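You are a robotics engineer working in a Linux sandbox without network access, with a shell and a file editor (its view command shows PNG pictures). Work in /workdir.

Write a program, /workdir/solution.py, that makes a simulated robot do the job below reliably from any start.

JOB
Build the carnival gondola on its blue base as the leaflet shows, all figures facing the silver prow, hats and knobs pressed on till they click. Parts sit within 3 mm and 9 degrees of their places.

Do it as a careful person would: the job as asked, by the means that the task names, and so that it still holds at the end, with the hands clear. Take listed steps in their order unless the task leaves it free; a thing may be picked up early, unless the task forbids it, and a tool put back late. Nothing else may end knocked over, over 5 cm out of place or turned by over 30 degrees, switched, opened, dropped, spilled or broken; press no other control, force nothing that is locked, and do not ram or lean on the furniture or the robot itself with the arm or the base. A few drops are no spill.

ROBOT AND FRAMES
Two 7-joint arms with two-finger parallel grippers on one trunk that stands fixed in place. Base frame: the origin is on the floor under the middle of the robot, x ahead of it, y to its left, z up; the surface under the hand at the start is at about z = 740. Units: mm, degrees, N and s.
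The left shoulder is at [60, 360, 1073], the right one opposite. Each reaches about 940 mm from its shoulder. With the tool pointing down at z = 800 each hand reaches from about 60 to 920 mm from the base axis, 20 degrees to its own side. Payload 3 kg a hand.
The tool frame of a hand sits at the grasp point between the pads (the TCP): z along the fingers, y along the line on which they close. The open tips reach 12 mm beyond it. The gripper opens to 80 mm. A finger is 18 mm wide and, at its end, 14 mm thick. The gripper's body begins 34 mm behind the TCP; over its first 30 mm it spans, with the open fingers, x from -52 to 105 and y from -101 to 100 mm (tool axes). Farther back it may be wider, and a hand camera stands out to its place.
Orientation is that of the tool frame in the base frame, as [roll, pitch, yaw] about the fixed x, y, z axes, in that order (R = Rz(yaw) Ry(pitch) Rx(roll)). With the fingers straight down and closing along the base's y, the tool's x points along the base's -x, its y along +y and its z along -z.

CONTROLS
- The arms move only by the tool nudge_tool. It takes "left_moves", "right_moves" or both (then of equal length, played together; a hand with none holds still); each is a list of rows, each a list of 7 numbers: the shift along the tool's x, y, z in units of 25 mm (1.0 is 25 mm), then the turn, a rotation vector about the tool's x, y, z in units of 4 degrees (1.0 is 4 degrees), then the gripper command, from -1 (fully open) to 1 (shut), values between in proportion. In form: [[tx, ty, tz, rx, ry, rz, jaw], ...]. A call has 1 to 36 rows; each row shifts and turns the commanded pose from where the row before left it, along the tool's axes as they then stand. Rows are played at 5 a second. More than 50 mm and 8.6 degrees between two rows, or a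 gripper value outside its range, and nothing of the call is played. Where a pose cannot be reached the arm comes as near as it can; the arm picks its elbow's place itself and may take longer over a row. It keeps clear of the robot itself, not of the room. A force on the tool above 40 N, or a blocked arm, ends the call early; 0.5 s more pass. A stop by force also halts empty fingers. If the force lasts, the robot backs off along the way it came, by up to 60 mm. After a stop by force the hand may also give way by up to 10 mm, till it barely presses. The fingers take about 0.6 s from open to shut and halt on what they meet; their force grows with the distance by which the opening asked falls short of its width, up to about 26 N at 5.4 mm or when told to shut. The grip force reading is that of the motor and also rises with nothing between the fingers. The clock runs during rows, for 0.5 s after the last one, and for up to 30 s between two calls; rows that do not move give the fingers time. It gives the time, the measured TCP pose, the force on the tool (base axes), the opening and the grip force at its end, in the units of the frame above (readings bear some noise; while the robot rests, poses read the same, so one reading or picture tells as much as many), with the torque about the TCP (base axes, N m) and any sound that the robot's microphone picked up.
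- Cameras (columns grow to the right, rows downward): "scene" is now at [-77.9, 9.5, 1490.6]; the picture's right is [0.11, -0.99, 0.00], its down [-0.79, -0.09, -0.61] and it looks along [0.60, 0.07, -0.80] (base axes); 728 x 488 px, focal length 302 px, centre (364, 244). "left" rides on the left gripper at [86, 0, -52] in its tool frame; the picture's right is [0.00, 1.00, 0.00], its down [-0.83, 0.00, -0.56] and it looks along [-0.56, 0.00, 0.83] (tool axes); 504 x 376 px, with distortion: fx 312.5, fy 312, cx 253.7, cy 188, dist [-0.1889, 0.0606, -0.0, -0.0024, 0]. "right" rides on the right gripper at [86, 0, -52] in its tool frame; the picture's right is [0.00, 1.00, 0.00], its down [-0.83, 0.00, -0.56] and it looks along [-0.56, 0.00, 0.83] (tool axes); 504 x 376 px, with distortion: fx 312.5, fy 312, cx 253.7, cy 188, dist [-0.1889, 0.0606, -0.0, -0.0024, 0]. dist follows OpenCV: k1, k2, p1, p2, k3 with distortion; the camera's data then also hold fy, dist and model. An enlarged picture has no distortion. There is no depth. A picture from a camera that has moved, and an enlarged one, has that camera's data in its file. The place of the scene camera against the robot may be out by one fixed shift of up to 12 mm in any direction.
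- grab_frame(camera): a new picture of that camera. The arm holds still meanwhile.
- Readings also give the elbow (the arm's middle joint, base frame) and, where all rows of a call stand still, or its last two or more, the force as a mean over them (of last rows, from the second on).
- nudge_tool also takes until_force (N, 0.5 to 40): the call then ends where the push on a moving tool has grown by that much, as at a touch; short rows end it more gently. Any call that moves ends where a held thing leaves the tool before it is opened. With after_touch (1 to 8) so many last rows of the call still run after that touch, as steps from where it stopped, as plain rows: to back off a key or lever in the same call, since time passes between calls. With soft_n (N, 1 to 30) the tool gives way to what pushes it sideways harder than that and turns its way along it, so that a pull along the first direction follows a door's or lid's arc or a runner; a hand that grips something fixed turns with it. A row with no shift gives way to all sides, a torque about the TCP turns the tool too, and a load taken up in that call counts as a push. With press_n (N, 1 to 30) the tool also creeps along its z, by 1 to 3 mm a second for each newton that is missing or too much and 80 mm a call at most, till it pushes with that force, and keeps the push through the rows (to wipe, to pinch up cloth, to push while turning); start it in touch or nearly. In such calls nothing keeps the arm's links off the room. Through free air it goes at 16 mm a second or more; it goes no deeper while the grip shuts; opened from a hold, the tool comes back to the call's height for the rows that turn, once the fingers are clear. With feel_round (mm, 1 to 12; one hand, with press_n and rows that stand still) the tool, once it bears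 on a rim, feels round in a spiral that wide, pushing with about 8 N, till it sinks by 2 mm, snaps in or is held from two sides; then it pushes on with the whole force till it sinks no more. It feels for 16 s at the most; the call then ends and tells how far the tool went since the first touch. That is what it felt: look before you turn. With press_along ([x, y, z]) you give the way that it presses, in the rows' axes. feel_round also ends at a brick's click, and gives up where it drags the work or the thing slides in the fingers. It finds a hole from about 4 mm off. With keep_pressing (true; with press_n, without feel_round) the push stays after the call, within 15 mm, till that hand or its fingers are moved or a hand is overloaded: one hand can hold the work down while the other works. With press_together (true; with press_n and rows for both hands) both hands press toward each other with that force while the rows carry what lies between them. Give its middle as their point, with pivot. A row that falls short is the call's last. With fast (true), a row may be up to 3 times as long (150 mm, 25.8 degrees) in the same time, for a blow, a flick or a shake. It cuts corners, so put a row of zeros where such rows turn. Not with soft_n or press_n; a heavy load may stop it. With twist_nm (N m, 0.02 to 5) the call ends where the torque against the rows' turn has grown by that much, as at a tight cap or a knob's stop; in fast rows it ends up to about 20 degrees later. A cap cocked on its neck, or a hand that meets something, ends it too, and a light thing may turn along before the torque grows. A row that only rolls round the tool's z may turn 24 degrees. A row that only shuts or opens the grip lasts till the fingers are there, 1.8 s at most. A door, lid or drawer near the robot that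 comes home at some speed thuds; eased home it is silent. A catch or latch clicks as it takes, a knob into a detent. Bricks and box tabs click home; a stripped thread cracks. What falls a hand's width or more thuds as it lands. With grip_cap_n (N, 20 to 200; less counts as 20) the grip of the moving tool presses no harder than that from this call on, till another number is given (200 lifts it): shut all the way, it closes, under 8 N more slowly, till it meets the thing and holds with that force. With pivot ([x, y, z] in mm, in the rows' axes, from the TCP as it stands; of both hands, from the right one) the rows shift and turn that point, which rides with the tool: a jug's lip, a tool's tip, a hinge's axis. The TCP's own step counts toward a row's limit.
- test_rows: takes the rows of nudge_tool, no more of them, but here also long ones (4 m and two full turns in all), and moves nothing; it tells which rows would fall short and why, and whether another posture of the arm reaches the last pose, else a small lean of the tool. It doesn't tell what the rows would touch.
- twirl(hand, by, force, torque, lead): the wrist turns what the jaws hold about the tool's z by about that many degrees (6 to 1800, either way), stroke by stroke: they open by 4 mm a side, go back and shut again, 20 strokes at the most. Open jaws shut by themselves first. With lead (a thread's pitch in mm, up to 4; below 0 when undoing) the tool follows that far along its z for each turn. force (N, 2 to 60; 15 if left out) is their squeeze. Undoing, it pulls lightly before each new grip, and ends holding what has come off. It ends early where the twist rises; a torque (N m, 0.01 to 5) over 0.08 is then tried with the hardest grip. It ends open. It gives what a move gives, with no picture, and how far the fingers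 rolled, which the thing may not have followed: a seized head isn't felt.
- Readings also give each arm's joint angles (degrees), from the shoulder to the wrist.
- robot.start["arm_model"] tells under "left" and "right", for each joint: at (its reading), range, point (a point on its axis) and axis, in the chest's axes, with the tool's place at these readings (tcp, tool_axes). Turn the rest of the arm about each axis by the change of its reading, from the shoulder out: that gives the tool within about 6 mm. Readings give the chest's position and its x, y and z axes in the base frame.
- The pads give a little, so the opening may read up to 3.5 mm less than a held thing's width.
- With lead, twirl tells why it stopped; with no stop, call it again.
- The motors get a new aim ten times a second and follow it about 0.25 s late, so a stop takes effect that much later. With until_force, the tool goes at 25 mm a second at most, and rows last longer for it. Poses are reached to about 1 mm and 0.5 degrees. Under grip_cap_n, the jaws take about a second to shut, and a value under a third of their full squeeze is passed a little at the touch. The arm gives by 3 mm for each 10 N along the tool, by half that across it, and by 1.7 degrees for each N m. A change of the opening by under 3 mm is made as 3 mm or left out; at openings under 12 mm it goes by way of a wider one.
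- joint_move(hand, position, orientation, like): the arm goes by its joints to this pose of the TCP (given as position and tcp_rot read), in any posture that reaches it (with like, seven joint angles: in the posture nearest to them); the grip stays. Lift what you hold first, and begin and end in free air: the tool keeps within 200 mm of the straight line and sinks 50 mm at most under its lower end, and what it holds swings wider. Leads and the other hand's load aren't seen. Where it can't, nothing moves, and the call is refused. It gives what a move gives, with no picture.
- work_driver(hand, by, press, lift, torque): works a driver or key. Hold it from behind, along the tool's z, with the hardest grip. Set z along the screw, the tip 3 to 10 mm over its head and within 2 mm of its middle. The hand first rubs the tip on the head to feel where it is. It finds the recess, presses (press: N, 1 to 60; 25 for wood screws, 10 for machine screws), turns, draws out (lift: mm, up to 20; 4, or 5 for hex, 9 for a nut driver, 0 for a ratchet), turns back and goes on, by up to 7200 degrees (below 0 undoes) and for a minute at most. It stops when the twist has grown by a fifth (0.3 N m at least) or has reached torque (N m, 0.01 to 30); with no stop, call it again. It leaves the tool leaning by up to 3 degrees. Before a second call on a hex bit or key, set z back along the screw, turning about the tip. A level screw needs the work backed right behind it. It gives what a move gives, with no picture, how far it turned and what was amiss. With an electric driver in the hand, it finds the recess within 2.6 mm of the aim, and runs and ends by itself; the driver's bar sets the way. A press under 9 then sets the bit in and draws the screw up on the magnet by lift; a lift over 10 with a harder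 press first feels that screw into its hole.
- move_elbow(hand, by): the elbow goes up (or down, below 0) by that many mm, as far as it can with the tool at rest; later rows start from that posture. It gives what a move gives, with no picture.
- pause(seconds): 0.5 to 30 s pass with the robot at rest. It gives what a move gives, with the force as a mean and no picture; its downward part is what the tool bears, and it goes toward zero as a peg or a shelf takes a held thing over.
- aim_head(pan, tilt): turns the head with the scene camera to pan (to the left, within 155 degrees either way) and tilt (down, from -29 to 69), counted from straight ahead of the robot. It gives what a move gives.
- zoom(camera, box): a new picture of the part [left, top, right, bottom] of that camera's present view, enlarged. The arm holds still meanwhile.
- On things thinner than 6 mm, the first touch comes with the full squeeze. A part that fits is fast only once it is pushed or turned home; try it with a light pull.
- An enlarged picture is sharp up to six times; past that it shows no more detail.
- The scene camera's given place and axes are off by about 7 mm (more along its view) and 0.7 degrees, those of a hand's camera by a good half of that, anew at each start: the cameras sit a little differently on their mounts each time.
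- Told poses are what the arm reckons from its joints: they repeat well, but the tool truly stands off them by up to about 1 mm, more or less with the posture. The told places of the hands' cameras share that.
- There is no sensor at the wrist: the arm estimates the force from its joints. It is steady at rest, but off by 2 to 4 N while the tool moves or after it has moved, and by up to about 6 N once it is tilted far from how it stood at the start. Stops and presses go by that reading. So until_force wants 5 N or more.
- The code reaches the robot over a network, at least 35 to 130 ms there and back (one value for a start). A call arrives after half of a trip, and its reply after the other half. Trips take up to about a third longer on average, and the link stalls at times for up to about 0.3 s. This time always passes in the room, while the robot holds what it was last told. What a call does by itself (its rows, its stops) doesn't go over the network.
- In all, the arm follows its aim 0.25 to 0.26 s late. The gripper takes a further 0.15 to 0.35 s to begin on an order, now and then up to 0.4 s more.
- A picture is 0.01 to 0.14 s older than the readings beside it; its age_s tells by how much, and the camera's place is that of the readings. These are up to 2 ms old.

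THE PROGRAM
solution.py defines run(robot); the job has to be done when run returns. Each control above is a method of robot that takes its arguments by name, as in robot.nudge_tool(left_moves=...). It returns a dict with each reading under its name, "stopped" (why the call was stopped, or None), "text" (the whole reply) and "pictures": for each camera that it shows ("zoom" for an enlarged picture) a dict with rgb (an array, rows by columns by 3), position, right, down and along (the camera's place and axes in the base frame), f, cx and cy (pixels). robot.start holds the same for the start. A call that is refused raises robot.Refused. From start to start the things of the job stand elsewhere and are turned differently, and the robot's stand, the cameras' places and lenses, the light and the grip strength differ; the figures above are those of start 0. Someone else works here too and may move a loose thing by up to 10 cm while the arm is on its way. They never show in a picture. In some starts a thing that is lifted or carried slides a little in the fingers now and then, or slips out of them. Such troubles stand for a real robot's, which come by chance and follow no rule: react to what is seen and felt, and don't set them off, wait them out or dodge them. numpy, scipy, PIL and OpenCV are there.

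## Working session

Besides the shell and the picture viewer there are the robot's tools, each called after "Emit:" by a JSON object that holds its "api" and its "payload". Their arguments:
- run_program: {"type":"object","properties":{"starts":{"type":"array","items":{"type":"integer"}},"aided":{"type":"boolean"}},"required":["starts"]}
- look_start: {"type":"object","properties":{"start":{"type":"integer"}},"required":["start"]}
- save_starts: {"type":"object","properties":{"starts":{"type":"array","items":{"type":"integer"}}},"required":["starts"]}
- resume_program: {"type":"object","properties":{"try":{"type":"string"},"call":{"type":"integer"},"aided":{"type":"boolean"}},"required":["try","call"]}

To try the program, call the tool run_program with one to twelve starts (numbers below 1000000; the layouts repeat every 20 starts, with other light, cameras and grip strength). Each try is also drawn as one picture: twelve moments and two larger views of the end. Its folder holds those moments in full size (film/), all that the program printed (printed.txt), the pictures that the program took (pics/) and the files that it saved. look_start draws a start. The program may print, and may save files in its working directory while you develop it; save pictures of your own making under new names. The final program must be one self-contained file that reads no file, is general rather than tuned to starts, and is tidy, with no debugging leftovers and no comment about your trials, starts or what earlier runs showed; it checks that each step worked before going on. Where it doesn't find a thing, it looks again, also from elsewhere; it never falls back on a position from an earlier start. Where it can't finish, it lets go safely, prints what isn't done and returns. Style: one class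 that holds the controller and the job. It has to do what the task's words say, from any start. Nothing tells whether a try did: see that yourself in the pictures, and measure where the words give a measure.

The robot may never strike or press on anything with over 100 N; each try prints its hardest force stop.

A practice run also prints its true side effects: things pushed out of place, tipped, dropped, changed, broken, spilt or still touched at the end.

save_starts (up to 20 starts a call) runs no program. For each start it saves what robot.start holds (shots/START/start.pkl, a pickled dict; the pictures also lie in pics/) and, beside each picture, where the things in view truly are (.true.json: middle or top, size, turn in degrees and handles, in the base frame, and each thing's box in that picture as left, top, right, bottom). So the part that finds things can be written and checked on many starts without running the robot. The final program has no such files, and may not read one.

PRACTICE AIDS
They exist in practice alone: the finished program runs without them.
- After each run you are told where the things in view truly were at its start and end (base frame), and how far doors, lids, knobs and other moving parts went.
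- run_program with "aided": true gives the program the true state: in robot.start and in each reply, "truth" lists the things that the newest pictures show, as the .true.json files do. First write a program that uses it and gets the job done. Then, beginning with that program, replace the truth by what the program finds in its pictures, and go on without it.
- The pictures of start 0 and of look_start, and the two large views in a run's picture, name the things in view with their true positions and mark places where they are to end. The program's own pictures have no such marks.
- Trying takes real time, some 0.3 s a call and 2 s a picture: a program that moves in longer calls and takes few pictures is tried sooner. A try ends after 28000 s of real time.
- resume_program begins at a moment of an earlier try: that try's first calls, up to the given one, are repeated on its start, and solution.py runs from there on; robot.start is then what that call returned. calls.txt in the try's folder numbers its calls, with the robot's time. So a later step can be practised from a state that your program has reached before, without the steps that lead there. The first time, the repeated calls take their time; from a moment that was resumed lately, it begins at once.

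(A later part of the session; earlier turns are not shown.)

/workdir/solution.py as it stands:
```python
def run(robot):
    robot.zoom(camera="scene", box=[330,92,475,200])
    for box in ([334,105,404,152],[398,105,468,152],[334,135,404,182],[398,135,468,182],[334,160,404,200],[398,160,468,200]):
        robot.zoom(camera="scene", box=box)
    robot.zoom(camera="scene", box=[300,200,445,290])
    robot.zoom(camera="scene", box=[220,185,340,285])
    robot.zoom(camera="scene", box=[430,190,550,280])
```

View /workdir/runs/002_start0/film.png

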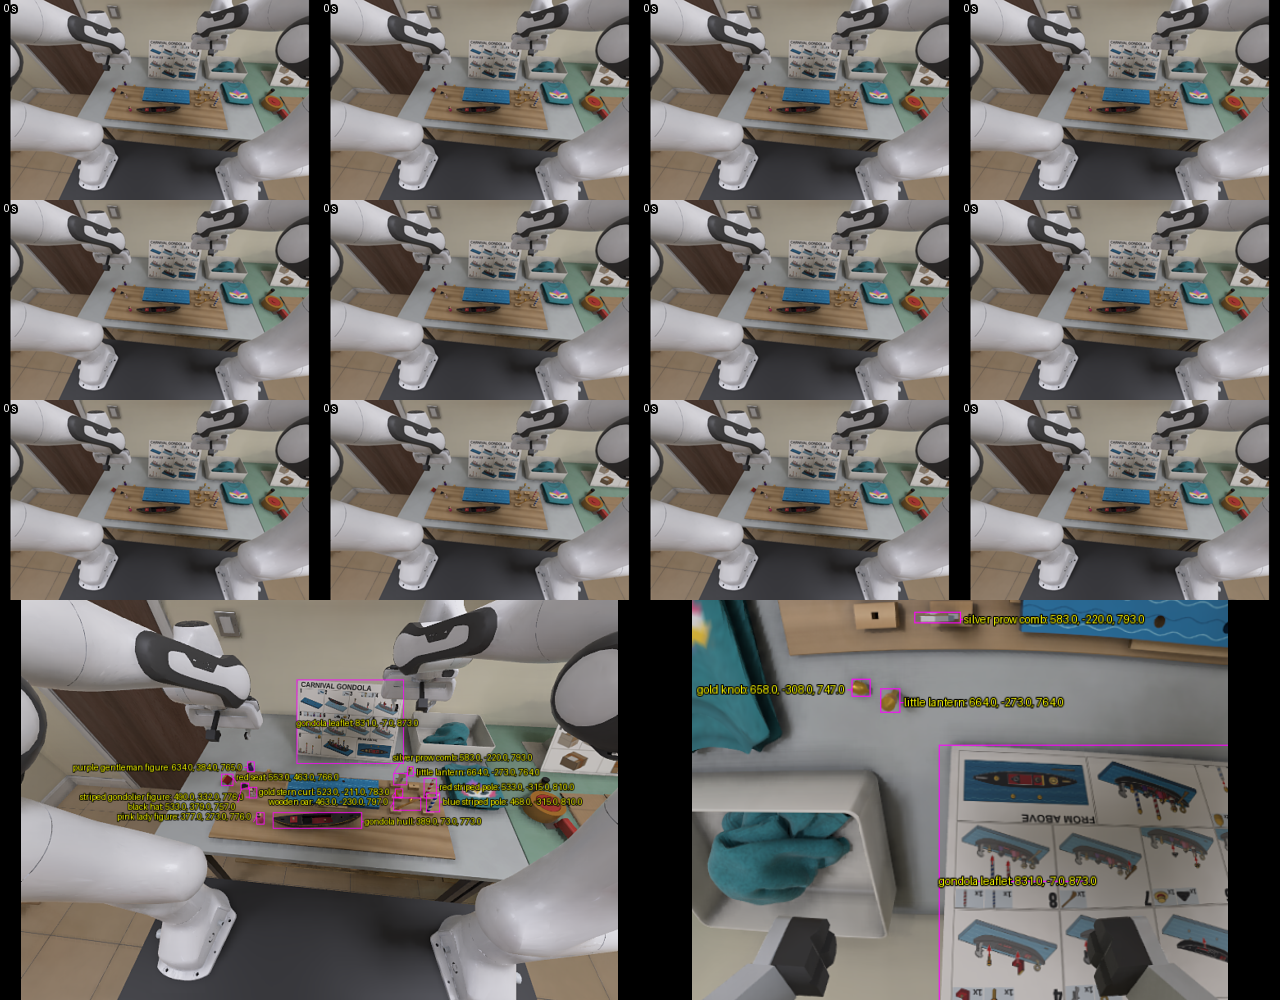

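View /workdir/runs/002_start0/pics/001_zoom.png

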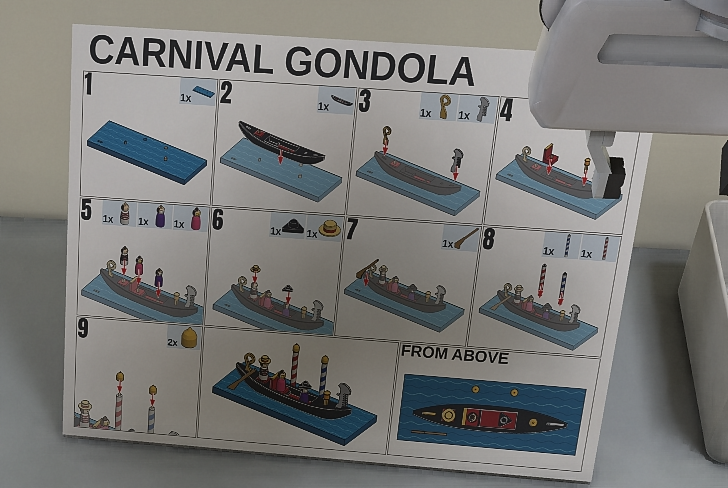

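View /workdir/runs/002_start0/pics/008_zoom.png

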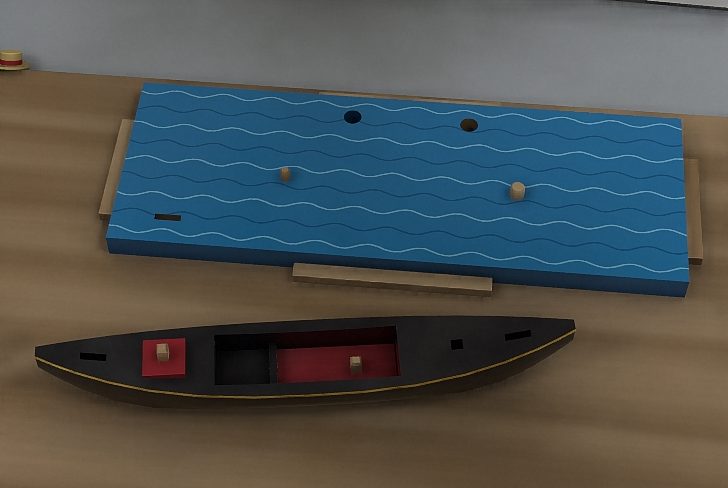

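View /workdir/runs/002_start0/pics/009_zoom.png

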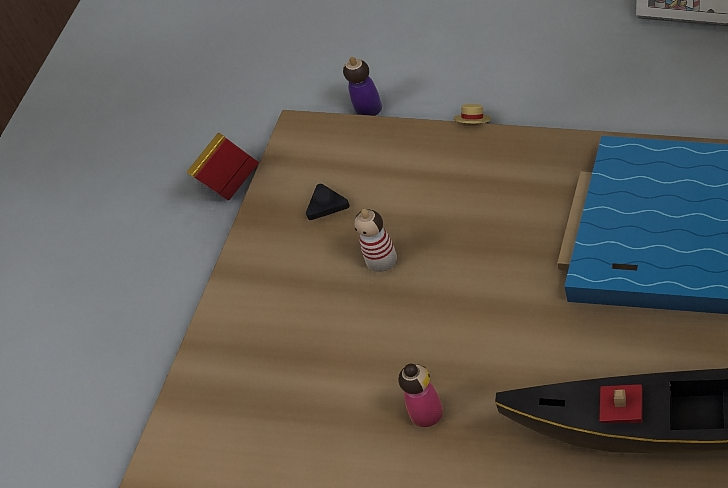

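View /workdir/runs/002_start0/pics/010_zoom.png

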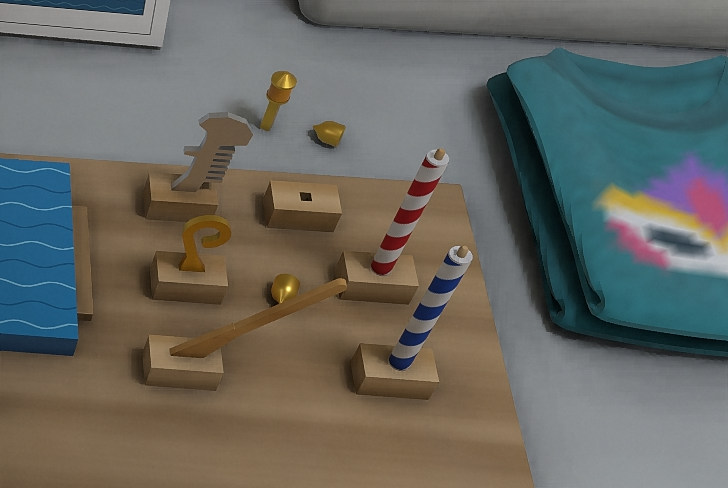

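```bash
cd /workdir; cat > mont.py <<'E'
import sys, cv2, numpy as np
# usage: mont.py out cols scale files...
out, cols, sc = sys.argv[1], int(sys.argv[2]), float(sys.argv[3])
ims=[cv2.imread(f) for f in sys.argv[4:]]
ims=[cv2.resize(i,None,fx=sc,fy=sc,interpolation=cv2.INTER_AREA if sc<1 else cv2.INTER_CUBIC) for i in ims]
h=max(i.shape[0] for i in ims); w=max(i.shape[1] for i in ims)
rows=(len(ims)+cols-1)//cols
M=np.zeros((rows*h,cols*w,3),np.uint8)
for k,(i,f) in enumerate(zip(ims,sys.argv[4:])):
    i=i.copy(); cv2.putText(i,f.split('/')[-1][:-4],(3,12),0,0.4,(0,255,255),1)
    M[k//cols*h:k//cols*h+i.shape[0],k%cols*w:k%cols*w+i.shape[1]]=i
cv2.imwrite(out,M)
E
python3 mont.py /tmp/m.png 2 1 runs/002_start0/pics/00[2-7]_zoom.png; python3 mont.py /tmp/m2.png 4 0.66 shots/{1,3,5,9,10,11,12,14,15,16,18,19}/pics/000_scene.png
```

```text
(no output)
```

View /tmp/m.png

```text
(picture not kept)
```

View /tmp/m2.png

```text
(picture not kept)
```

```bash
cd /workdir; mkdir -p dev
cat > dev/exp0.py <<'E'
import numpy as np, cv2, pickle, time
from scipy.spatial.transform import Rotation as Rot
def rotm(rpy): return Rot.from_euler('xyz',rpy,degrees=True).as_matrix()
def down(yaw,tilt=0):
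    return Rot.from_euler('z',yaw,degrees=True).as_matrix()@np.diag([-1.,1,-1])@Rot.from_euler('y',tilt,degrees=True).as_matrix()
class X:
    def __init__(s,robot):
        s.r=robot; s.st=robot.start; s.jaw={'left':-1,'right':-1}; s.log=[]; s.cam={h:robot.start['pictures'][h] for h in ('left','right','scene')}
    def pose(s,h): return np.array(s.st[h+'_position']),rotm(s.st[h+'_tcp_rot'])
    def go(s,h,p,R,step=40,**kw):
        p0,R0=s.pose(h); p=np.array(p,float)
        rv=Rot.from_matrix(R0.T@R).as_rotvec()
        n=int(max(1,np.ceil(np.linalg.norm(p-p0)/step),np.ceil(np.degrees(np.linalg.norm(rv))/8)))
        rows=[]
        for i in range(n):
            Ri=R0@Rot.from_rotvec(rv*i/n).as_matrix()
            rows.append([*(Ri.T@(p-p0)/n/25),*(np.degrees(rv)/n/4),s.jaw[h]])
        for i in range(0,n,36):
            t=time.time()
            s.st=s.r.nudge_tool(**{h+'_moves':[[float(v) for v in r] for r in rows[i:i+36]]},**kw)
        q,Q=s.pose(h)
        print('go',h,p.round(1),'err',(q-p).round(2),np.degrees(Rot.from_matrix(R.T@Q).as_rotvec()).round(2),s.st['stopped'],s.st['t'],s.st[h+'_wrist_force'],list(s.st['pictures']),round(time.time()-t,2))
    def zoom(s,h,P,size,tag=''):
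        p,R=s.pose(h); c=s.cam[h]
        Rc=R@np.array([[0,1,0],[-.8273,0,-.5618],[-.5618,0,.8273]]).T; pc=p+R@[86,0,-52]
        v=Rc.T@(np.array(P)-pc); x,y=v[:2]/v[2]; r2=x*x+y*y; k=1+c['dist'][0]*r2+c['dist'][1]*r2*r2
        u,w=c['cx']+c['f']*x*k,c['cy']+c['f']*y*k; hh=max(31.4,size/2*c['f']/v[2]); hw=hh*504/376
        t=time.time()
        box=[int(max(0,u-hw)),int(max(0,w-hh)),int(min(504,u+hw)),int(min(376,w+hh))]
        o=s.r.zoom(camera=h,box=box)
        z=o['pictures']['zoom']
        print('zoom',tag,box,z['rgb'].shape,z['f'],z['cx'],z['cy'],round(time.time()-t,2))
        s.log.append(dict(tag=tag,hand=h,pic=z,st={k:v for k,v in s.st.items() if k!='pictures'},o={k:v for k,v in o.items() if k!='pictures'}))
    def grab(s,h,tag=''):
        o=s.r.grab_frame(camera=h)
        s.log.append(dict(tag=tag,hand=h,pic=o['pictures'][h],st={k:v for k,v in s.st.items() if k!='pictures'},o={k:v for k,v in o.items() if k!='pictures'}))
        return o
    def view(s,h,P,yaw,tilt,dist):
        R=down(yaw,tilt); p=np.array(P)-R@(np.array([86,0,-52])+dist*np.array([-.5618,0,.8273]))
        s.go(h,p,R)
    def save(s): pickle.dump(s.log,open('log.pkl','wb'))
E
cat dev/exp0.py > solution.py; cat >> solution.py <<'E'
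def run(robot):
    import os
    print(os.getcwd(), os.cpu_count())
    x=X(robot)
    try:
        x.go('right',[520,-130,1000],down(90))
        print(x.st['text'])
        x.go('left',[520,130,1000],down(0))
        x.view('left',[520,-130,1040],-90,-50,330)
        print(x.grab('left','grip_front')['text'])
        x.go('right',[520,-130,1000],down(0))
        x.grab('left','grip_side')
        x.zoom('left',[520,-130,1020],100,'finger_side')
        x.go('right',[520,-130,1000],down(90))
        x.zoom('left',[520,-130,1020],100,'finger_front')
        x.jaw['right']=0.5
        for i in range(2): x.go('right',[520,-130,1000],down(90))
        print(x.st['text'])
        x.zoom('left',[520,-130,1015],70,'finger_front20')
        x.grab('right','own')
        x.jaw['right']=1
        for i in range(2): x.go('right',[520,-130,1000],down(90))
        print(x.st['text'])
        x.zoom('left',[520,-130,1015],70,'finger_front0')
        print(robot.test_rows(right_moves=[[0,0,0,0,0,-40,1],[0,30,0,0,0,0,1]]))
    finally:
        x.save()
E
```

```text
(no output)
```

Emit:
{"api": "run_program", "payload": {"starts": [2], "aided": true}}

```text
start 2: the program ran to its end; ended at 18 s after 17 calls; force stops 0; side effects: none; picture: runs/003_start2/film.png
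truly, at the start (base frame, mm): gondola hull middle [396.0, -20.0, 773.0], turned -90.0 degrees; red seat middle [417.0, 293.0, 772.0], turned -96.0 degrees; pink lady figure middle [435.0, 333.0, 776.0], turned 91.0 degrees; purple gentleman figure middle [328.0, 161.0, 776.0], turned 84.0 degrees; striped gondolier figure middle [339.0, 77.0, 776.0], turned -129.0 degrees; silver prow comb middle [583.0, -270.0, 793.0], turned -90.0 degrees; gold stern curl middle [523.0, -261.0, 783.0], turned -90.0 degrees; wooden oar middle [463.0, -280.0, 797.0], turned -90.0 degrees; little lantern middle [615.0, -318.0, 775.0], turned -77.0 degrees; red striped pole middle [533.0, -365.0, 810.0], turned -90.0 degrees; blue striped pole middle [468.0, -365.0, 810.0], turned -90.0 degrees; straw hat middle [600.0, 244.0, 756.0], turned 1.0 degrees; black hat middle [533.0, 329.0, 757.0], turned -90.0 degrees; gold knob middle [399.0, -363.0, 758.0], turned 32.0 degrees; gold knob middle [429.0, -255.0, 758.0], turned -157.0 degrees; canal base middle [533.0, -20.0, 763.0], turned -90.0 degrees
truly, at the end (base frame, mm): gondola hull middle [396.0, -20.0, 773.0], turned -90.0 degrees; red seat middle [417.0, 293.0, 772.0], turned -96.0 degrees; pink lady figure middle [435.0, 333.0, 776.0], turned 91.0 degrees; purple gentleman figure middle [328.0, 161.0, 776.0], turned 84.0 degrees; striped gondolier figure middle [339.0, 77.0, 776.0], turned -129.0 degrees; silver prow comb middle [583.0, -270.0, 793.0], turned -90.0 degrees; gold stern curl middle [523.0, -261.0, 783.0], turned -90.0 degrees; wooden oar middle [463.0, -280.0, 797.0], turned -90.0 degrees; little lantern middle [615.0, -318.0, 775.0], turned -77.0 degrees; red striped pole middle [533.0, -365.0, 810.0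], turned -90.0 degrees; blue striped pole middle [468.0, -365.0, 810.0], turned -90.0 degrees; straw hat middle [600.0, 244.0, 756.0], turned 1.0 degrees; black hat middle [533.0, 329.0, 757.0], turned -90.0 degrees; gold knob middle [399.0, -363.0, 758.0], turned 32.0 degrees; gold knob middle [429.0, -255.0, 758.0], turned -157.0 degrees; canal base middle [533.0, -20.0, 763.0], turned -90.0 degrees
and would fall short': 'row 2 (row 2: joint 7 at its end (1 is at the shoulder); short by 485.0 mm and 0.0 degrees; no clear posture reaches the last pose from here)', 'truth': [{'name': 'gondola hull', 'centre': [396.0, -20.0, 773.0], 'size': [300.0, 50.0, 43.0], 'yaw': -90.0, 'tilt': 0, 'foot_top_z': [751.0, 794.0]}, {'name': 'red seat', 'centre': [417.0, 293.0, 772.0], 'size': [30.0, 34.0, 43.0], 'yaw': -96.0, 'tilt': 0, 'foot_top_z': [751.0, 794.0]}, {'name': 'pink lady figure', 'centre': [435.0, 333.0, 776.0], 'size': [20.0, 20.0, 50.0], 'yaw': 91.0, 'tilt': 0, 'foot_top_z': [751.0, 801.0]}, {'name': 'purple gentleman figure', 'centre': [328.0, 161.0, 776.0], 'size': [20.0, 20.0, 50.0], 'yaw': 84.0, 'tilt': 0, 'foot_top_z': [751.0, 801.0]}, {'name': 'striped gondolier figure', 'centre': [339.0, 77.0, 776.0], 'size': [20.0, 20.0, 50.0], 'yaw': -129.0, 'tilt': 0, 'foot_top_z': [751.0, 801.0]}, {'name': 'silver prow comb', 'centre': [583.0, -270.0, 793.0], 'size': [33.0, 4.0, 76.0], 'yaw': -90.0, 'tilt': 2, 'foot_top_z': [754.0, 831.0]}, {'name': 'gold stern curl', 'centre': [523.0, -261.0, 783.0], 'size': [26.0, 4.0, 57.0], 'yaw': -90.0, 'tilt': 0, 'foot_top_z': [755.0, 812.0]}, {'name': 'wooden oar', 'centre': [463.0, -280.0, 797.0], 'size': [70.0, 4.0, 86.0], 'yaw': -90.0, 'tilt': 3, 'foot_top_z': [753.0, 842.0]}, {'name': 'little lantern', 'centre': [615.0, -318.0, 775.0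], 'size': [15.0, 15.0, 48.0], 'yaw': -77.0, 'tilt': 0, 'foot_top_z': [751.0, 799.0]}, {'name': 'red striped pole', 'centre': [533.0, -365.0, 810.0], 'size': [11.0, 11.0, 110.0], 'yaw': -90.0, 'tilt': 0, 'foot_top_z': [755.0, 865.0]}, {'name': 'blue striped pole', 'centre': [468.0, -365.0, 810.0], 'size': [11.0, 11.0, 110.0], 'yaw': -90.0, 'tilt': 0, 'foot_top_z': [755.0, 865.0]}, {'name': 'straw hat', 'centre': [600.0, 244.0, 756.0], 'size': [26.0, 26.0, 10.0], 'yaw': 1.0, 'tilt': 0, 'foot_top_z': [751.0, 761.0]}, {'name': 'black hat', 'centre': [533.0, 329.0, 757.0], 'size': [25.0, 28.0, 11.0], 'yaw': -90.0, 'tilt': 0, 'foot_top_z': [751.0, 762.0]}, {'name': 'gold knob', 'centre': [399.0, -363.0, 758.0], 'size': [14.0, 14.0, 18.0], 'yaw': 32.0, 'tilt': 90, 'foot_top_z': [751.0, 765.0]}, {'name': 'gold knob', 'centre': [429.0, -255.0, 758.0], 'size': [14.0, 14.0, 18.0], 'yaw': -157.0, 'tilt': 90, 'foot_top_z': [751.0, 765.0]}, {'name': 'canal base', 'centre': [533.0, -20.0, 763.0], 'size': [350.0, 130.0, 24.0], 'yaw': -90.0, 'tilt': 0, 'foot_top_z': [751.0, 775.0]}], 'pictures': {}}
```

```bash
cd /workdir; cut -c1-260 runs/003_start2/printed.txt | grep -v -E "^(chest|head|left_)" | head -70; ls runs/003_start2 runs/003_start2/pics | grep -v json
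```

```text
/workdir/runs/003_start2 2
go right [ 520. -130. 1000.] err [ 0.2 -0.3  0.3] [ 0.1  0.2 -0.2] None 3.0 [-0.6, -1.7, 1.1] [] 1.88
t: 3.0
right_position: [520.2, -130.3, 1000.3]
right_tcp_rot: [-179.9, -0.2, -89.8]
right_wrist_force: [-0.6, -1.7, 1.1]
right_moment: [0.09, 0.06, 0.2]
right_width: 80.0
right_gripper_force: 0.1
right_joint angles: [20.8, -0.7, 5.8, 130.5, -0.2, 50.1, -63.5]
right_elbow: [129.8, -324.2, 1390.0]
right joints allow a turn about the tool's z of: [180.0, -140.0]
go left [ 520.  130. 1000.] err [-0.3 -0.2  0.3] [-0.1 -0.2 -0. ] None 4.3 [1.3, 1.0, -0.6] [] 0.91
go left [ 520.   103.2 1105.9] err [ 0.7   0.81 -0.12] [ 0.2 -0.3  0. ] None 7.5 [-0.6, -0.6, 1.1] [] 2.09
taken
go right [ 520. -130. 1000.] err [ 0.7  0.3 -0.1] [-0.  -0.   0.2] None 10.6 [-0.6, -0.9, 0.3] [] 2.16
zoom finger_side [190, 121, 316, 215] (376, 504, 3) 1230.0 254.1 268.7 0.46
go right [ 520. -130. 1000.] err [-0.4 -0.3 -0.3] [-0.2  0.1 -0.5] None 13.6 [1.7, -0.7, -0.5] [] 2.07
zoom finger_front [190, 121, 316, 215] (376, 504, 3) 1230.0 254.1 268.7 0.47
go right [ 520. -130. 1000.] err [-0.2 -0.4 -0.3] [ 0.4 -0.3  0.1] None 15.2 [1.8, -1.4, -0.1] [] 1.05
go right [ 520. -130. 1000.] err [0.  0.7 0. ] [-0.2  0.2  0.1] None 15.9 [1.7, -0.9, -0.3] [] 0.58
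t: 15.9
right_position: [520.0, -129.3, 1000.0]
right_tcp_rot: [179.8, -0.2, -90.1]
right_wrist_force: [1.7, -0.9, -0.3]
right_moment: [0.03, 0.29, -0.08]
right_width: 20.0
right_gripper_force: 0.2
right_joint angles: [19.9, -0.5, 6.8, 130.3, 0.0, 50.4, -63.2]
right_elbow: [131.0, -324.1, 1390.1]
right joints allow a turn about the tool's z of: [180.0, -140.0]
zoom finger_front20 [209, 130, 297, 196] (376, 504, 3) 1761.7 255.6 331.0 0.42
go right [ 520. -130. 1000.] err [ 0.1 -0.2  0.2] [-0.2  0.2  0.1] None 17.4 [1.6, -1.1, -0.2] [] 0.86
go right [ 520. -130. 1000.] err [-0.1 -0.4  0.1] [ 0.4 -0.3  0.1] None 18.2 [1.5, -1.0, -0.6] [] 0.59
t: 18.2
right_position: [519.9, -130.4, 1000.1]
right_tcp_rot: [-179.6, 0.3, -90.1]
right_wrist_force: [1.5, -1.0, -0.6]
right_moment: [0.21, 0.41, 0.1]
right_width: 0.0
right_gripper_force: 32.0
right_joint angles: [19.8, -0.9, 6.7, 131.0, 0.3, 49.5, -63.6]
right_elbow: [128.8, -324.8, 1389.9]
right joints allow a turn about the tool's z of: [180.0, -140.0]
zoom finger_front0 [209, 131, 297, 196] (376, 504, 3) 1771.7 255.6 328.9 0.37
{'stopped': None, 'text': 'right hand would fall short: row 2 (row 2: joint 7 at its end (1 is at the shoulder); short by 485.0 mm and 0.0 degrees; no clear posture reaches the last pose from here)', 'right hand would fall short': 'row 2 (row 2: joint 7 at its
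runs/003_start2:
calls.txt
film
film.png
log.pkl
pics
printed.txt
solution.py

runs/003_start2/pics:
000_left.png
000_right.png
000_scene.png
005_left.png
007_left.png
008_zoom.png
011_zoom.png
014_zoom.png
015_right.png
018_zoom.png
```

```bash
cd /workdir; python3 mont.py /tmp/m.png 3 1 runs/003_start2/pics/0{05,07,08,11,14,15,18}*.png
```

```text
(no output)
```

View /tmp/m.png

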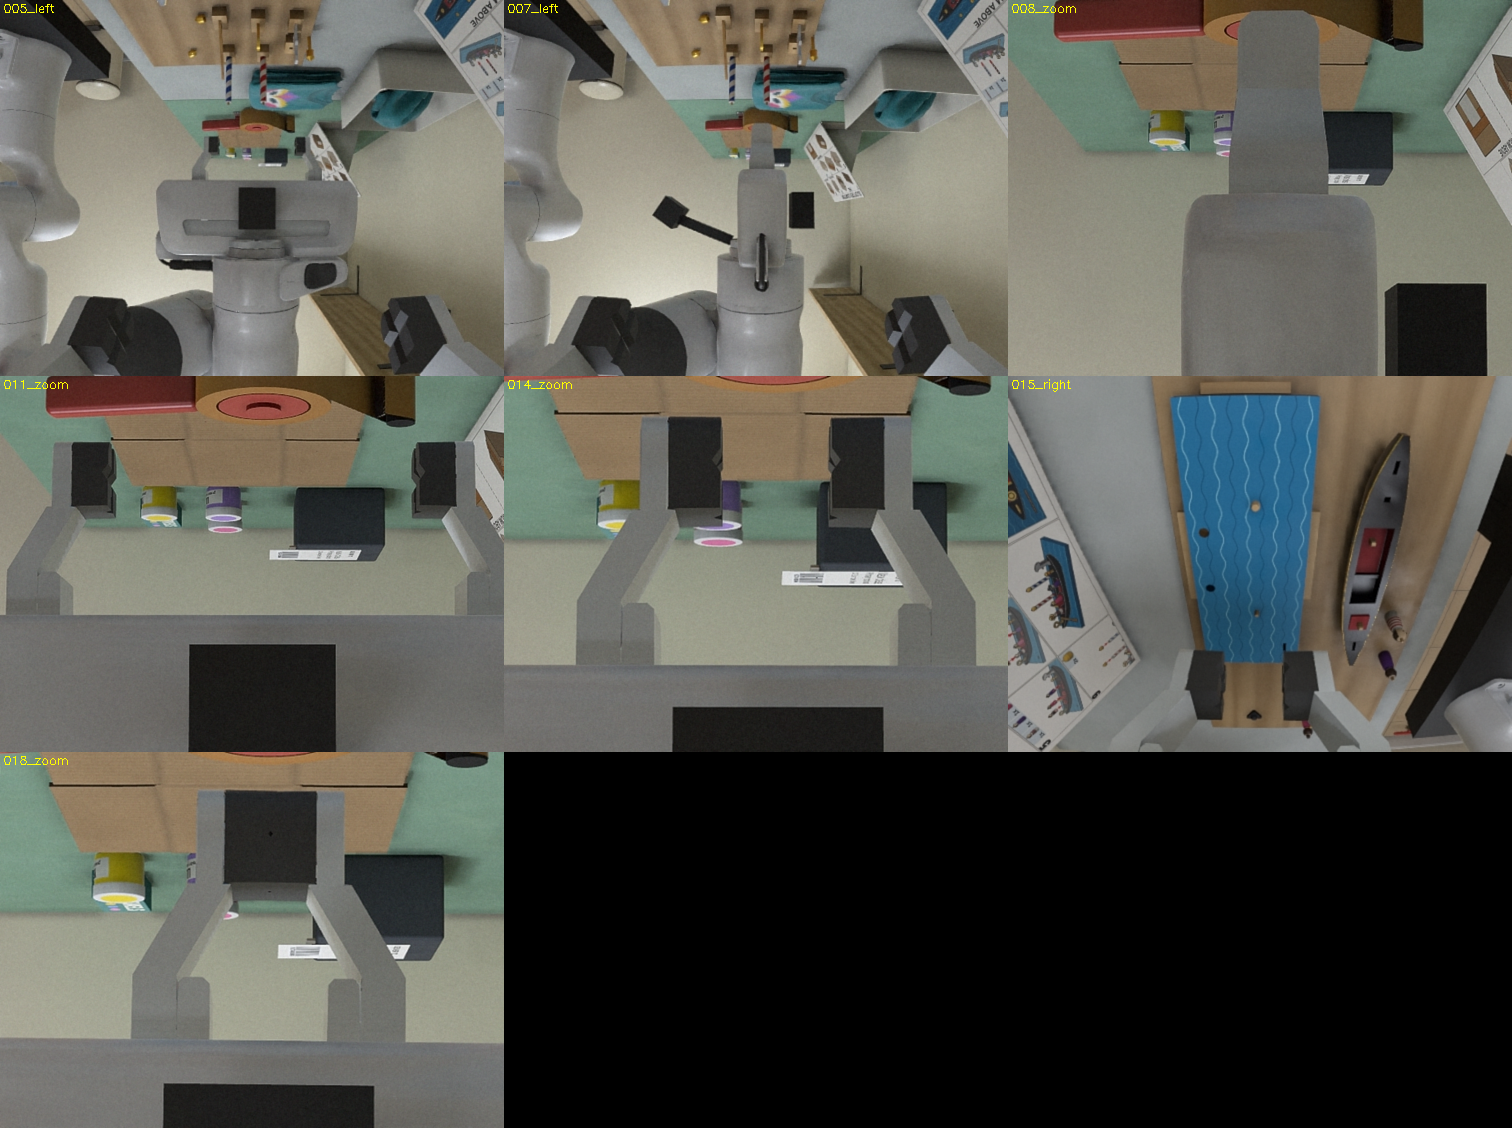

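```bash
cd /workdir
cat dev/exp0.py > solution.py; cat >> solution.py <<'E'
def run(robot):
    x=X(robot)
    try:
        T={t['name']+(str(i) if 'knob' in t['name'] else ''):np.array(t['centre']) for i,t in enumerate(robot.start['truth'])}
        print(T)
        x.go('left',[450,380,1050],down(0))
        kn=[k for k in T if 'knob' in k]
        def views(h,name,size,lst):
            for yaw,tilt,d in lst:
                x.view(h,T[name],yaw,tilt,d); x.zoom(h,T[name],size,name)
        views('right','silver prow comb',85,[(0,-20,260),(0,30,220),(60,-10,250)])
        views('right','little lantern',56,[(60,-15,250),(-20,-15,260),(0,34,230)])
        views('right','gold stern curl',65,[(0,-20,260),(0,30,220),(60,-10,250)])
        views('right','wooden oar',95,[(0,-25,230),(0,30,220),(60,-10,250)])
        views('right','blue striped pole',120,[(0,-25,230),(0,30,220)])
        T['ptop']=T['blue striped pole']+[0,0,48]
        views('right','ptop',20,[(0,34,160),(0,-40,160)])
        for k in kn: views('right',k,25,[(0,34,210),(0,-10,180),(-50,-10,210)])
        x.go('right',[450,-380,1050],down(0))
        for n in ('red seat','pink lady figure','purple gentleman figure','striped gondolier figure'):
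            views('left',n,60,[(0,34,170),(90,-20,180),(0,-10,180),(-90,-20,180),(-180,-20,180)])
        for n in ('straw hat','black hat'):
            views('left',n,35,[(0,34,160),(70,-20,180),(-90,-30,180)])
    finally:
        x.save()
E
```

```text
(no output)
```

Emit:
{"api": "run_program", "payload": {"starts": [2], "aided": true}}

```text
start 2: the program ran to its end; ended at 146 s after 98 calls; force stops 0; side effects: none; picture: runs/004_start2/film.png
truly, at the start (base frame, mm): gondola hull middle [396.0, -20.0, 773.0], turned -90.0 degrees; red seat middle [417.0, 293.0, 772.0], turned -96.0 degrees; pink lady figure middle [435.0, 333.0, 776.0], turned 91.0 degrees; purple gentleman figure middle [328.0, 161.0, 776.0], turned 84.0 degrees; striped gondolier figure middle [339.0, 77.0, 776.0], turned -129.0 degrees; silver prow comb middle [583.0, -270.0, 793.0], turned -90.0 degrees; gold stern curl middle [523.0, -261.0, 783.0], turned -90.0 degrees; wooden oar middle [463.0, -280.0, 797.0], turned -90.0 degrees; little lantern middle [615.0, -318.0, 775.0], turned -77.0 degrees; red striped pole middle [533.0, -365.0, 810.0], turned -90.0 degrees; blue striped pole middle [468.0, -365.0, 810.0], turned -90.0 degrees; straw hat middle [600.0, 244.0, 756.0], turned 1.0 degrees; black hat middle [533.0, 329.0, 757.0], turned -90.0 degrees; gold knob middle [399.0, -363.0, 758.0], turned 32.0 degrees; gold knob middle [429.0, -255.0, 758.0], turned -157.0 degrees; canal base middle [533.0, -20.0, 763.0], turned -90.0 degrees
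truly, at the end (base frame, mm): gondola hull middle [396.0, -20.0, 773.0], turned -90.0 degrees; red seat middle [417.0, 293.0, 772.0], turned -96.0 degrees; pink lady figure middle [435.0, 333.0, 776.0], turned 91.0 degrees; purple gentleman figure middle [328.0, 161.0, 776.0], turned 84.0 degrees; striped gondolier figure middle [339.0, 77.0, 776.0], turned -129.0 degrees; silver prow comb middle [583.0, -270.0, 793.0], turned -90.0 degrees; gold stern curl middle [523.0, -261.0, 783.0], turned -90.0 degrees; wooden oar middle [463.0, -280.0, 797.0], turned -90.0 degrees; little lantern middle [615.0, -318.0, 775.0], turned -77.0 degrees; red striped pole middle [533.0, -365.0, 810.0], turned -90.0 degrees; blue striped pole middle [468.0, -365.0, 810.0], turned -90.0 degrees; straw hat middle [600.0, 244.0, 756.0], turned 1.0 degrees; black hat middle [533.0, 329.0, 757.0], turned -90.0 degrees; gold knob middle [399.0, -363.0, 758.0], turned 32.0 degrees; gold knob middle [429.0, -255.0, 758.0], turned -157.0 degrees; folded teal t-shirt middle [613.0, -555.0, 771.0], turned -89.0 degrees
5 248.5 191.8 0.7
go left [328.  208.4 861.9] err [ 0.3   0.34 -0.3 ] [ 0.1   0.2  -0.28] None 99.2 [-0.1, -1.3, -1.0] [] 2.18
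zoom purple gentleman figure [183, 137, 323, 241] (376, 504, 3) 1108.8 253.9 184.6 0.59
go left [375.4 161.  861.9] err [-0.06 -0.2   0.1 ] [-0.07 -0.    0.09] None 102.5 [0.6, -0.7, 1.5] [] 2.4
zoom purple gentleman figure [183, 135, 323, 239] (376, 504, 3) 1108.8 253.9 191.6 0.58
go left [380.7  77.  854.8] err [-1.69 32.    3.4 ] [ 8.580e+00 -1.000e-02 -6.996e+01] None 108.9 [2.2, -1.0, 1.8] [] 4.58
zoom striped gondolier figure [150, 77, 308, 195] (376, 504, 3) 953.9 331.2 354.4 0.58
go left [339.   29.6 861.9] err [-0.6  -0.04 -0.4 ] [ 0.3  0.1 -0. ] None 110.9 [1.4, -0.2, -1.5] [] 1.52
zoom striped gondolier figure [183, 136, 323, 240] (376, 504, 3) 1108.8 253.9 188.1 0.48
go left [307.3  77.  868.8] err [ 15.62 -22.4   -3.02] [-10.83  -3.83 -41.71] None 113.0 [-0.5, 1.6, -2.1] [] 1.44
zoom striped gondolier figure [184, 118, 332, 228] (376, 504, 3) 1042.8 236.3 239.9 0.48
go left [339.  124.4 861.9] err [-16.   -69.06   3.7 ] [ -40.73    4.75 -126.86] None 113.8 [0.9, 0.6, -0.1] [] 0.61
zoom striped gondolier figure [183, 117, 331, 227] (376, 504, 3) 1042.2 239.9 243.1 0.67
go left [386.4  77.  861.9] err [0.04 0.1  0.1 ] [-0.2  -0.1  -0.28] None 118.0 [0.5, -1.3, 0.7] [] 2.91
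zoom striped gondolier figure [183, 135, 322, 239] (376, 504, 3) 1112.5 255.8 191.8 0.61
go left [641.7 244.  824.8] err [-0.02 -0.3  -0.5 ] [-0.24  0.   -0.08] None 123.2 [0.3, -0.6, -1.4] [] 3.52
zoom straw hat [207, 153, 299, 222] (376, 504, 3) 1689.9 255.2 190.7 0.45
go left [583.8 199.5 841.9] err [0.8 0.  0.4] [0.13 0.1  0.09] None 127.0 [1.7, 0.9, -1.9] [] 2.66
zoom straw hat [213, 156, 297, 218] (376, 504, 3) 1865.0 243.7 194.0 0.53
go left [600.  305.6 832.4] err [ 0.    0.95 -0.07] [ 0.05 -0.   -0.09] None 131.8 [0.1, -0.7, -0.2] [] 3.23
zoom straw hat [211, 157, 295, 220] (376, 504, 3) 1853.6 255.8 185.0 0.43
go left [574.7 329.  825.8] err [ 0.38 -1.2  -0.3 ] [ 0.1  0.2 -0. ] None 135.4 [0.6, -1.0, 0.0] [] 2.54
zoom black hat [210, 153, 302, 221] (376, 504, 3) 1701.1 238.7 193.8 0.52
go left [516.8 284.5 842.9] err [-0.2  0.4 -0.7] [ 0.07  0.1  -0.09] None 140.2 [-0.2, -0.7, -1.3] [] 3.64
zoom black hat [211, 157, 295, 220] (376, 504, 3) 1853.6 255.8 185.0 0.41
go left [533.  390.6 833.4] err [-0.7   0.45  1.23] [-0.1  -0.1   0.52] None 145.6 [0.8, -0.2, -0.1] [] 4.1
zoom black hat [212, 154, 296, 217] (376, 504, 3) 1853.6 249.9 202.9 0.56
```

```bash
cd /workdir; sed -i 's/^ims=\[cv2.imread(f) for f in sys.argv\[4:\]\]/ims=[cv2.imread(f) for f in sys.argv[4:]]\nif sc<0: sc=-sc; ims=[np.ascontiguousarray(i[::-1,::-1]) for i in ims]/' mont.py; F=(runs/004_start2/pics/*zoom.png); echo ${#F[@]}; python3 mont.py /tmp/m.png 4 -1 ${F[@]:0:12}; python3 mont.py /tmp/m2.png 4 -1 ${F[@]:12:10}; grep "^go right" runs/004_start2/printed.txt | cut -c1-100
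```

```text
48
go right [ 470.8 -270.   925.7] err [0.13 0.1  0.28] [ 0.1 -0.  -0. ] None 3.1 [-1.0, -2.1, 0.6] [] 
go right [ 615.4 -270.   924.4] err [-1.14  0.2   0.11] [ 0.05  0.   -0.09] None 5.3 [1.2, -0.5, -0.
go right [ 542.7 -339.7  936. ] err [ 0.35 -1.08 -0.02] [ 0.28 -0.3  -0.1 ] None 7.8 [0.3, -2.3, 0.9
go right [ 568.7 -398.3  910.5] err [ 0.03  0.55 -0.66] [-0.27  0.3   0.1 ] None 8.9 [0.8, -2.1, -0.
go right [ 520.8 -283.7  917. ] err [-0.11 -0.28  0.21] [ 0.13 -0.3   0.1 ] None 11.5 [-0.8, -2.5, -
go right [ 656.5 -318.   913.8] err [ 0.6  1.1 -0.2] [-0.48  0.3  -0.33] None 13.5 [2.8, -0.4, -0.5]
go right [ 410.8 -261.   915.7] err [-1.57 -1.4  -0.32] [ 0.2 -0.5  0. ] None 15.6 [-0.2, -1.5, -0.4
go right [ 555.4 -261.   914.4] err [ 1.16  0.9  -1.59] [ 0.15  0.4  -0.09] None 17.7 [1.5, -0.6, -0
go right [ 482.7 -330.7  926. ] err [-0.35 -0.88  0.18] [ 0.35 -0.   -0.3 ] None 20.2 [-0.1, -1.5, -
go right [ 365.4 -280.   904.1] err [ 6.5  -1.9   1.14] [-0.98  0.7  -2.36] None 22.6 [-0.8, -1.6, 0
go right [ 495.4 -280.   928.4] err [-0.04  0.5  -0.59] [ 0.35 -0.1   0.09] None 24.6 [-0.3, -0.7, 0
go right [ 422.7 -349.7  940. ] err [-0.55  0.42  0.38] [-0.03 -0.1  -0.2 ] None 27.1 [-1.6, -1.9, 0
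go right [ 370.4 -365.   917.1] err [13.9   3.4   5.64] [ -4.35   3.54 -13.  ] None 29.4 [-1.0, -3.6
go right [ 500.4 -365.   941.4] err [-0.44  1.3   0.41] [ 0.25 -0.   -0.09] None 31.4 [0.9, -0.3, -0
go right [ 509.7 -365.   926.8] err [-0.62 -0.1  -0.4 ] [-0.08 -0.1  -0.33] None 32.2 [1.0, -1.1, -1
go right [ 413.4 -365.   917.1] err [ 0.84 -0.8  -0.17] [ 0.66 -0.1   0.08] None 34.9 [-2.8, -3.9, -
go right [ 440.6 -363.   876.8] err [-0.26  0.4   0.5 ] [-0.02  0.5  -0.41] None 37.5 [1.8, 0.0, 0.2
go right [ 367.3 -363.   850.8] err [ 0.02  0.2  -0.42] [ 0.14 -0.6   0.2 ] None 39.3 [-1.2, -1.3, -
go right [ 365.2 -322.7  872.3] err [-0.17 -0.02  0.07] [0.13 0.2  0.2 ] None 41.4 [-1.5, -3.2, -0.8
go right [ 470.6 -255.   876.8] err [-0.46  0.1  -1.  ] [ 0.24  0.4  -0.5 ] None 43.8 [1.8, 0.2, -0.
go right [ 397.3 -255.   850.8] err [0.32 0.3  0.08] [ 0.12 -0.5   0.1 ] None 45.6 [-0.5, -0.9, -1.8
go right [ 395.2 -214.7  872.3] err [-0.27  1.08 -0.23] [0.25 0.2  0.3 ] None 47.6 [-0.4, -1.8, -1.3
go right [ 450. -380. 1050.] err [ 2.1  1.1 -0.1] [ 0.1 -0.1 -0.5] None 50.4 [-1.9, -1.7, 0.2] [] 2.
```

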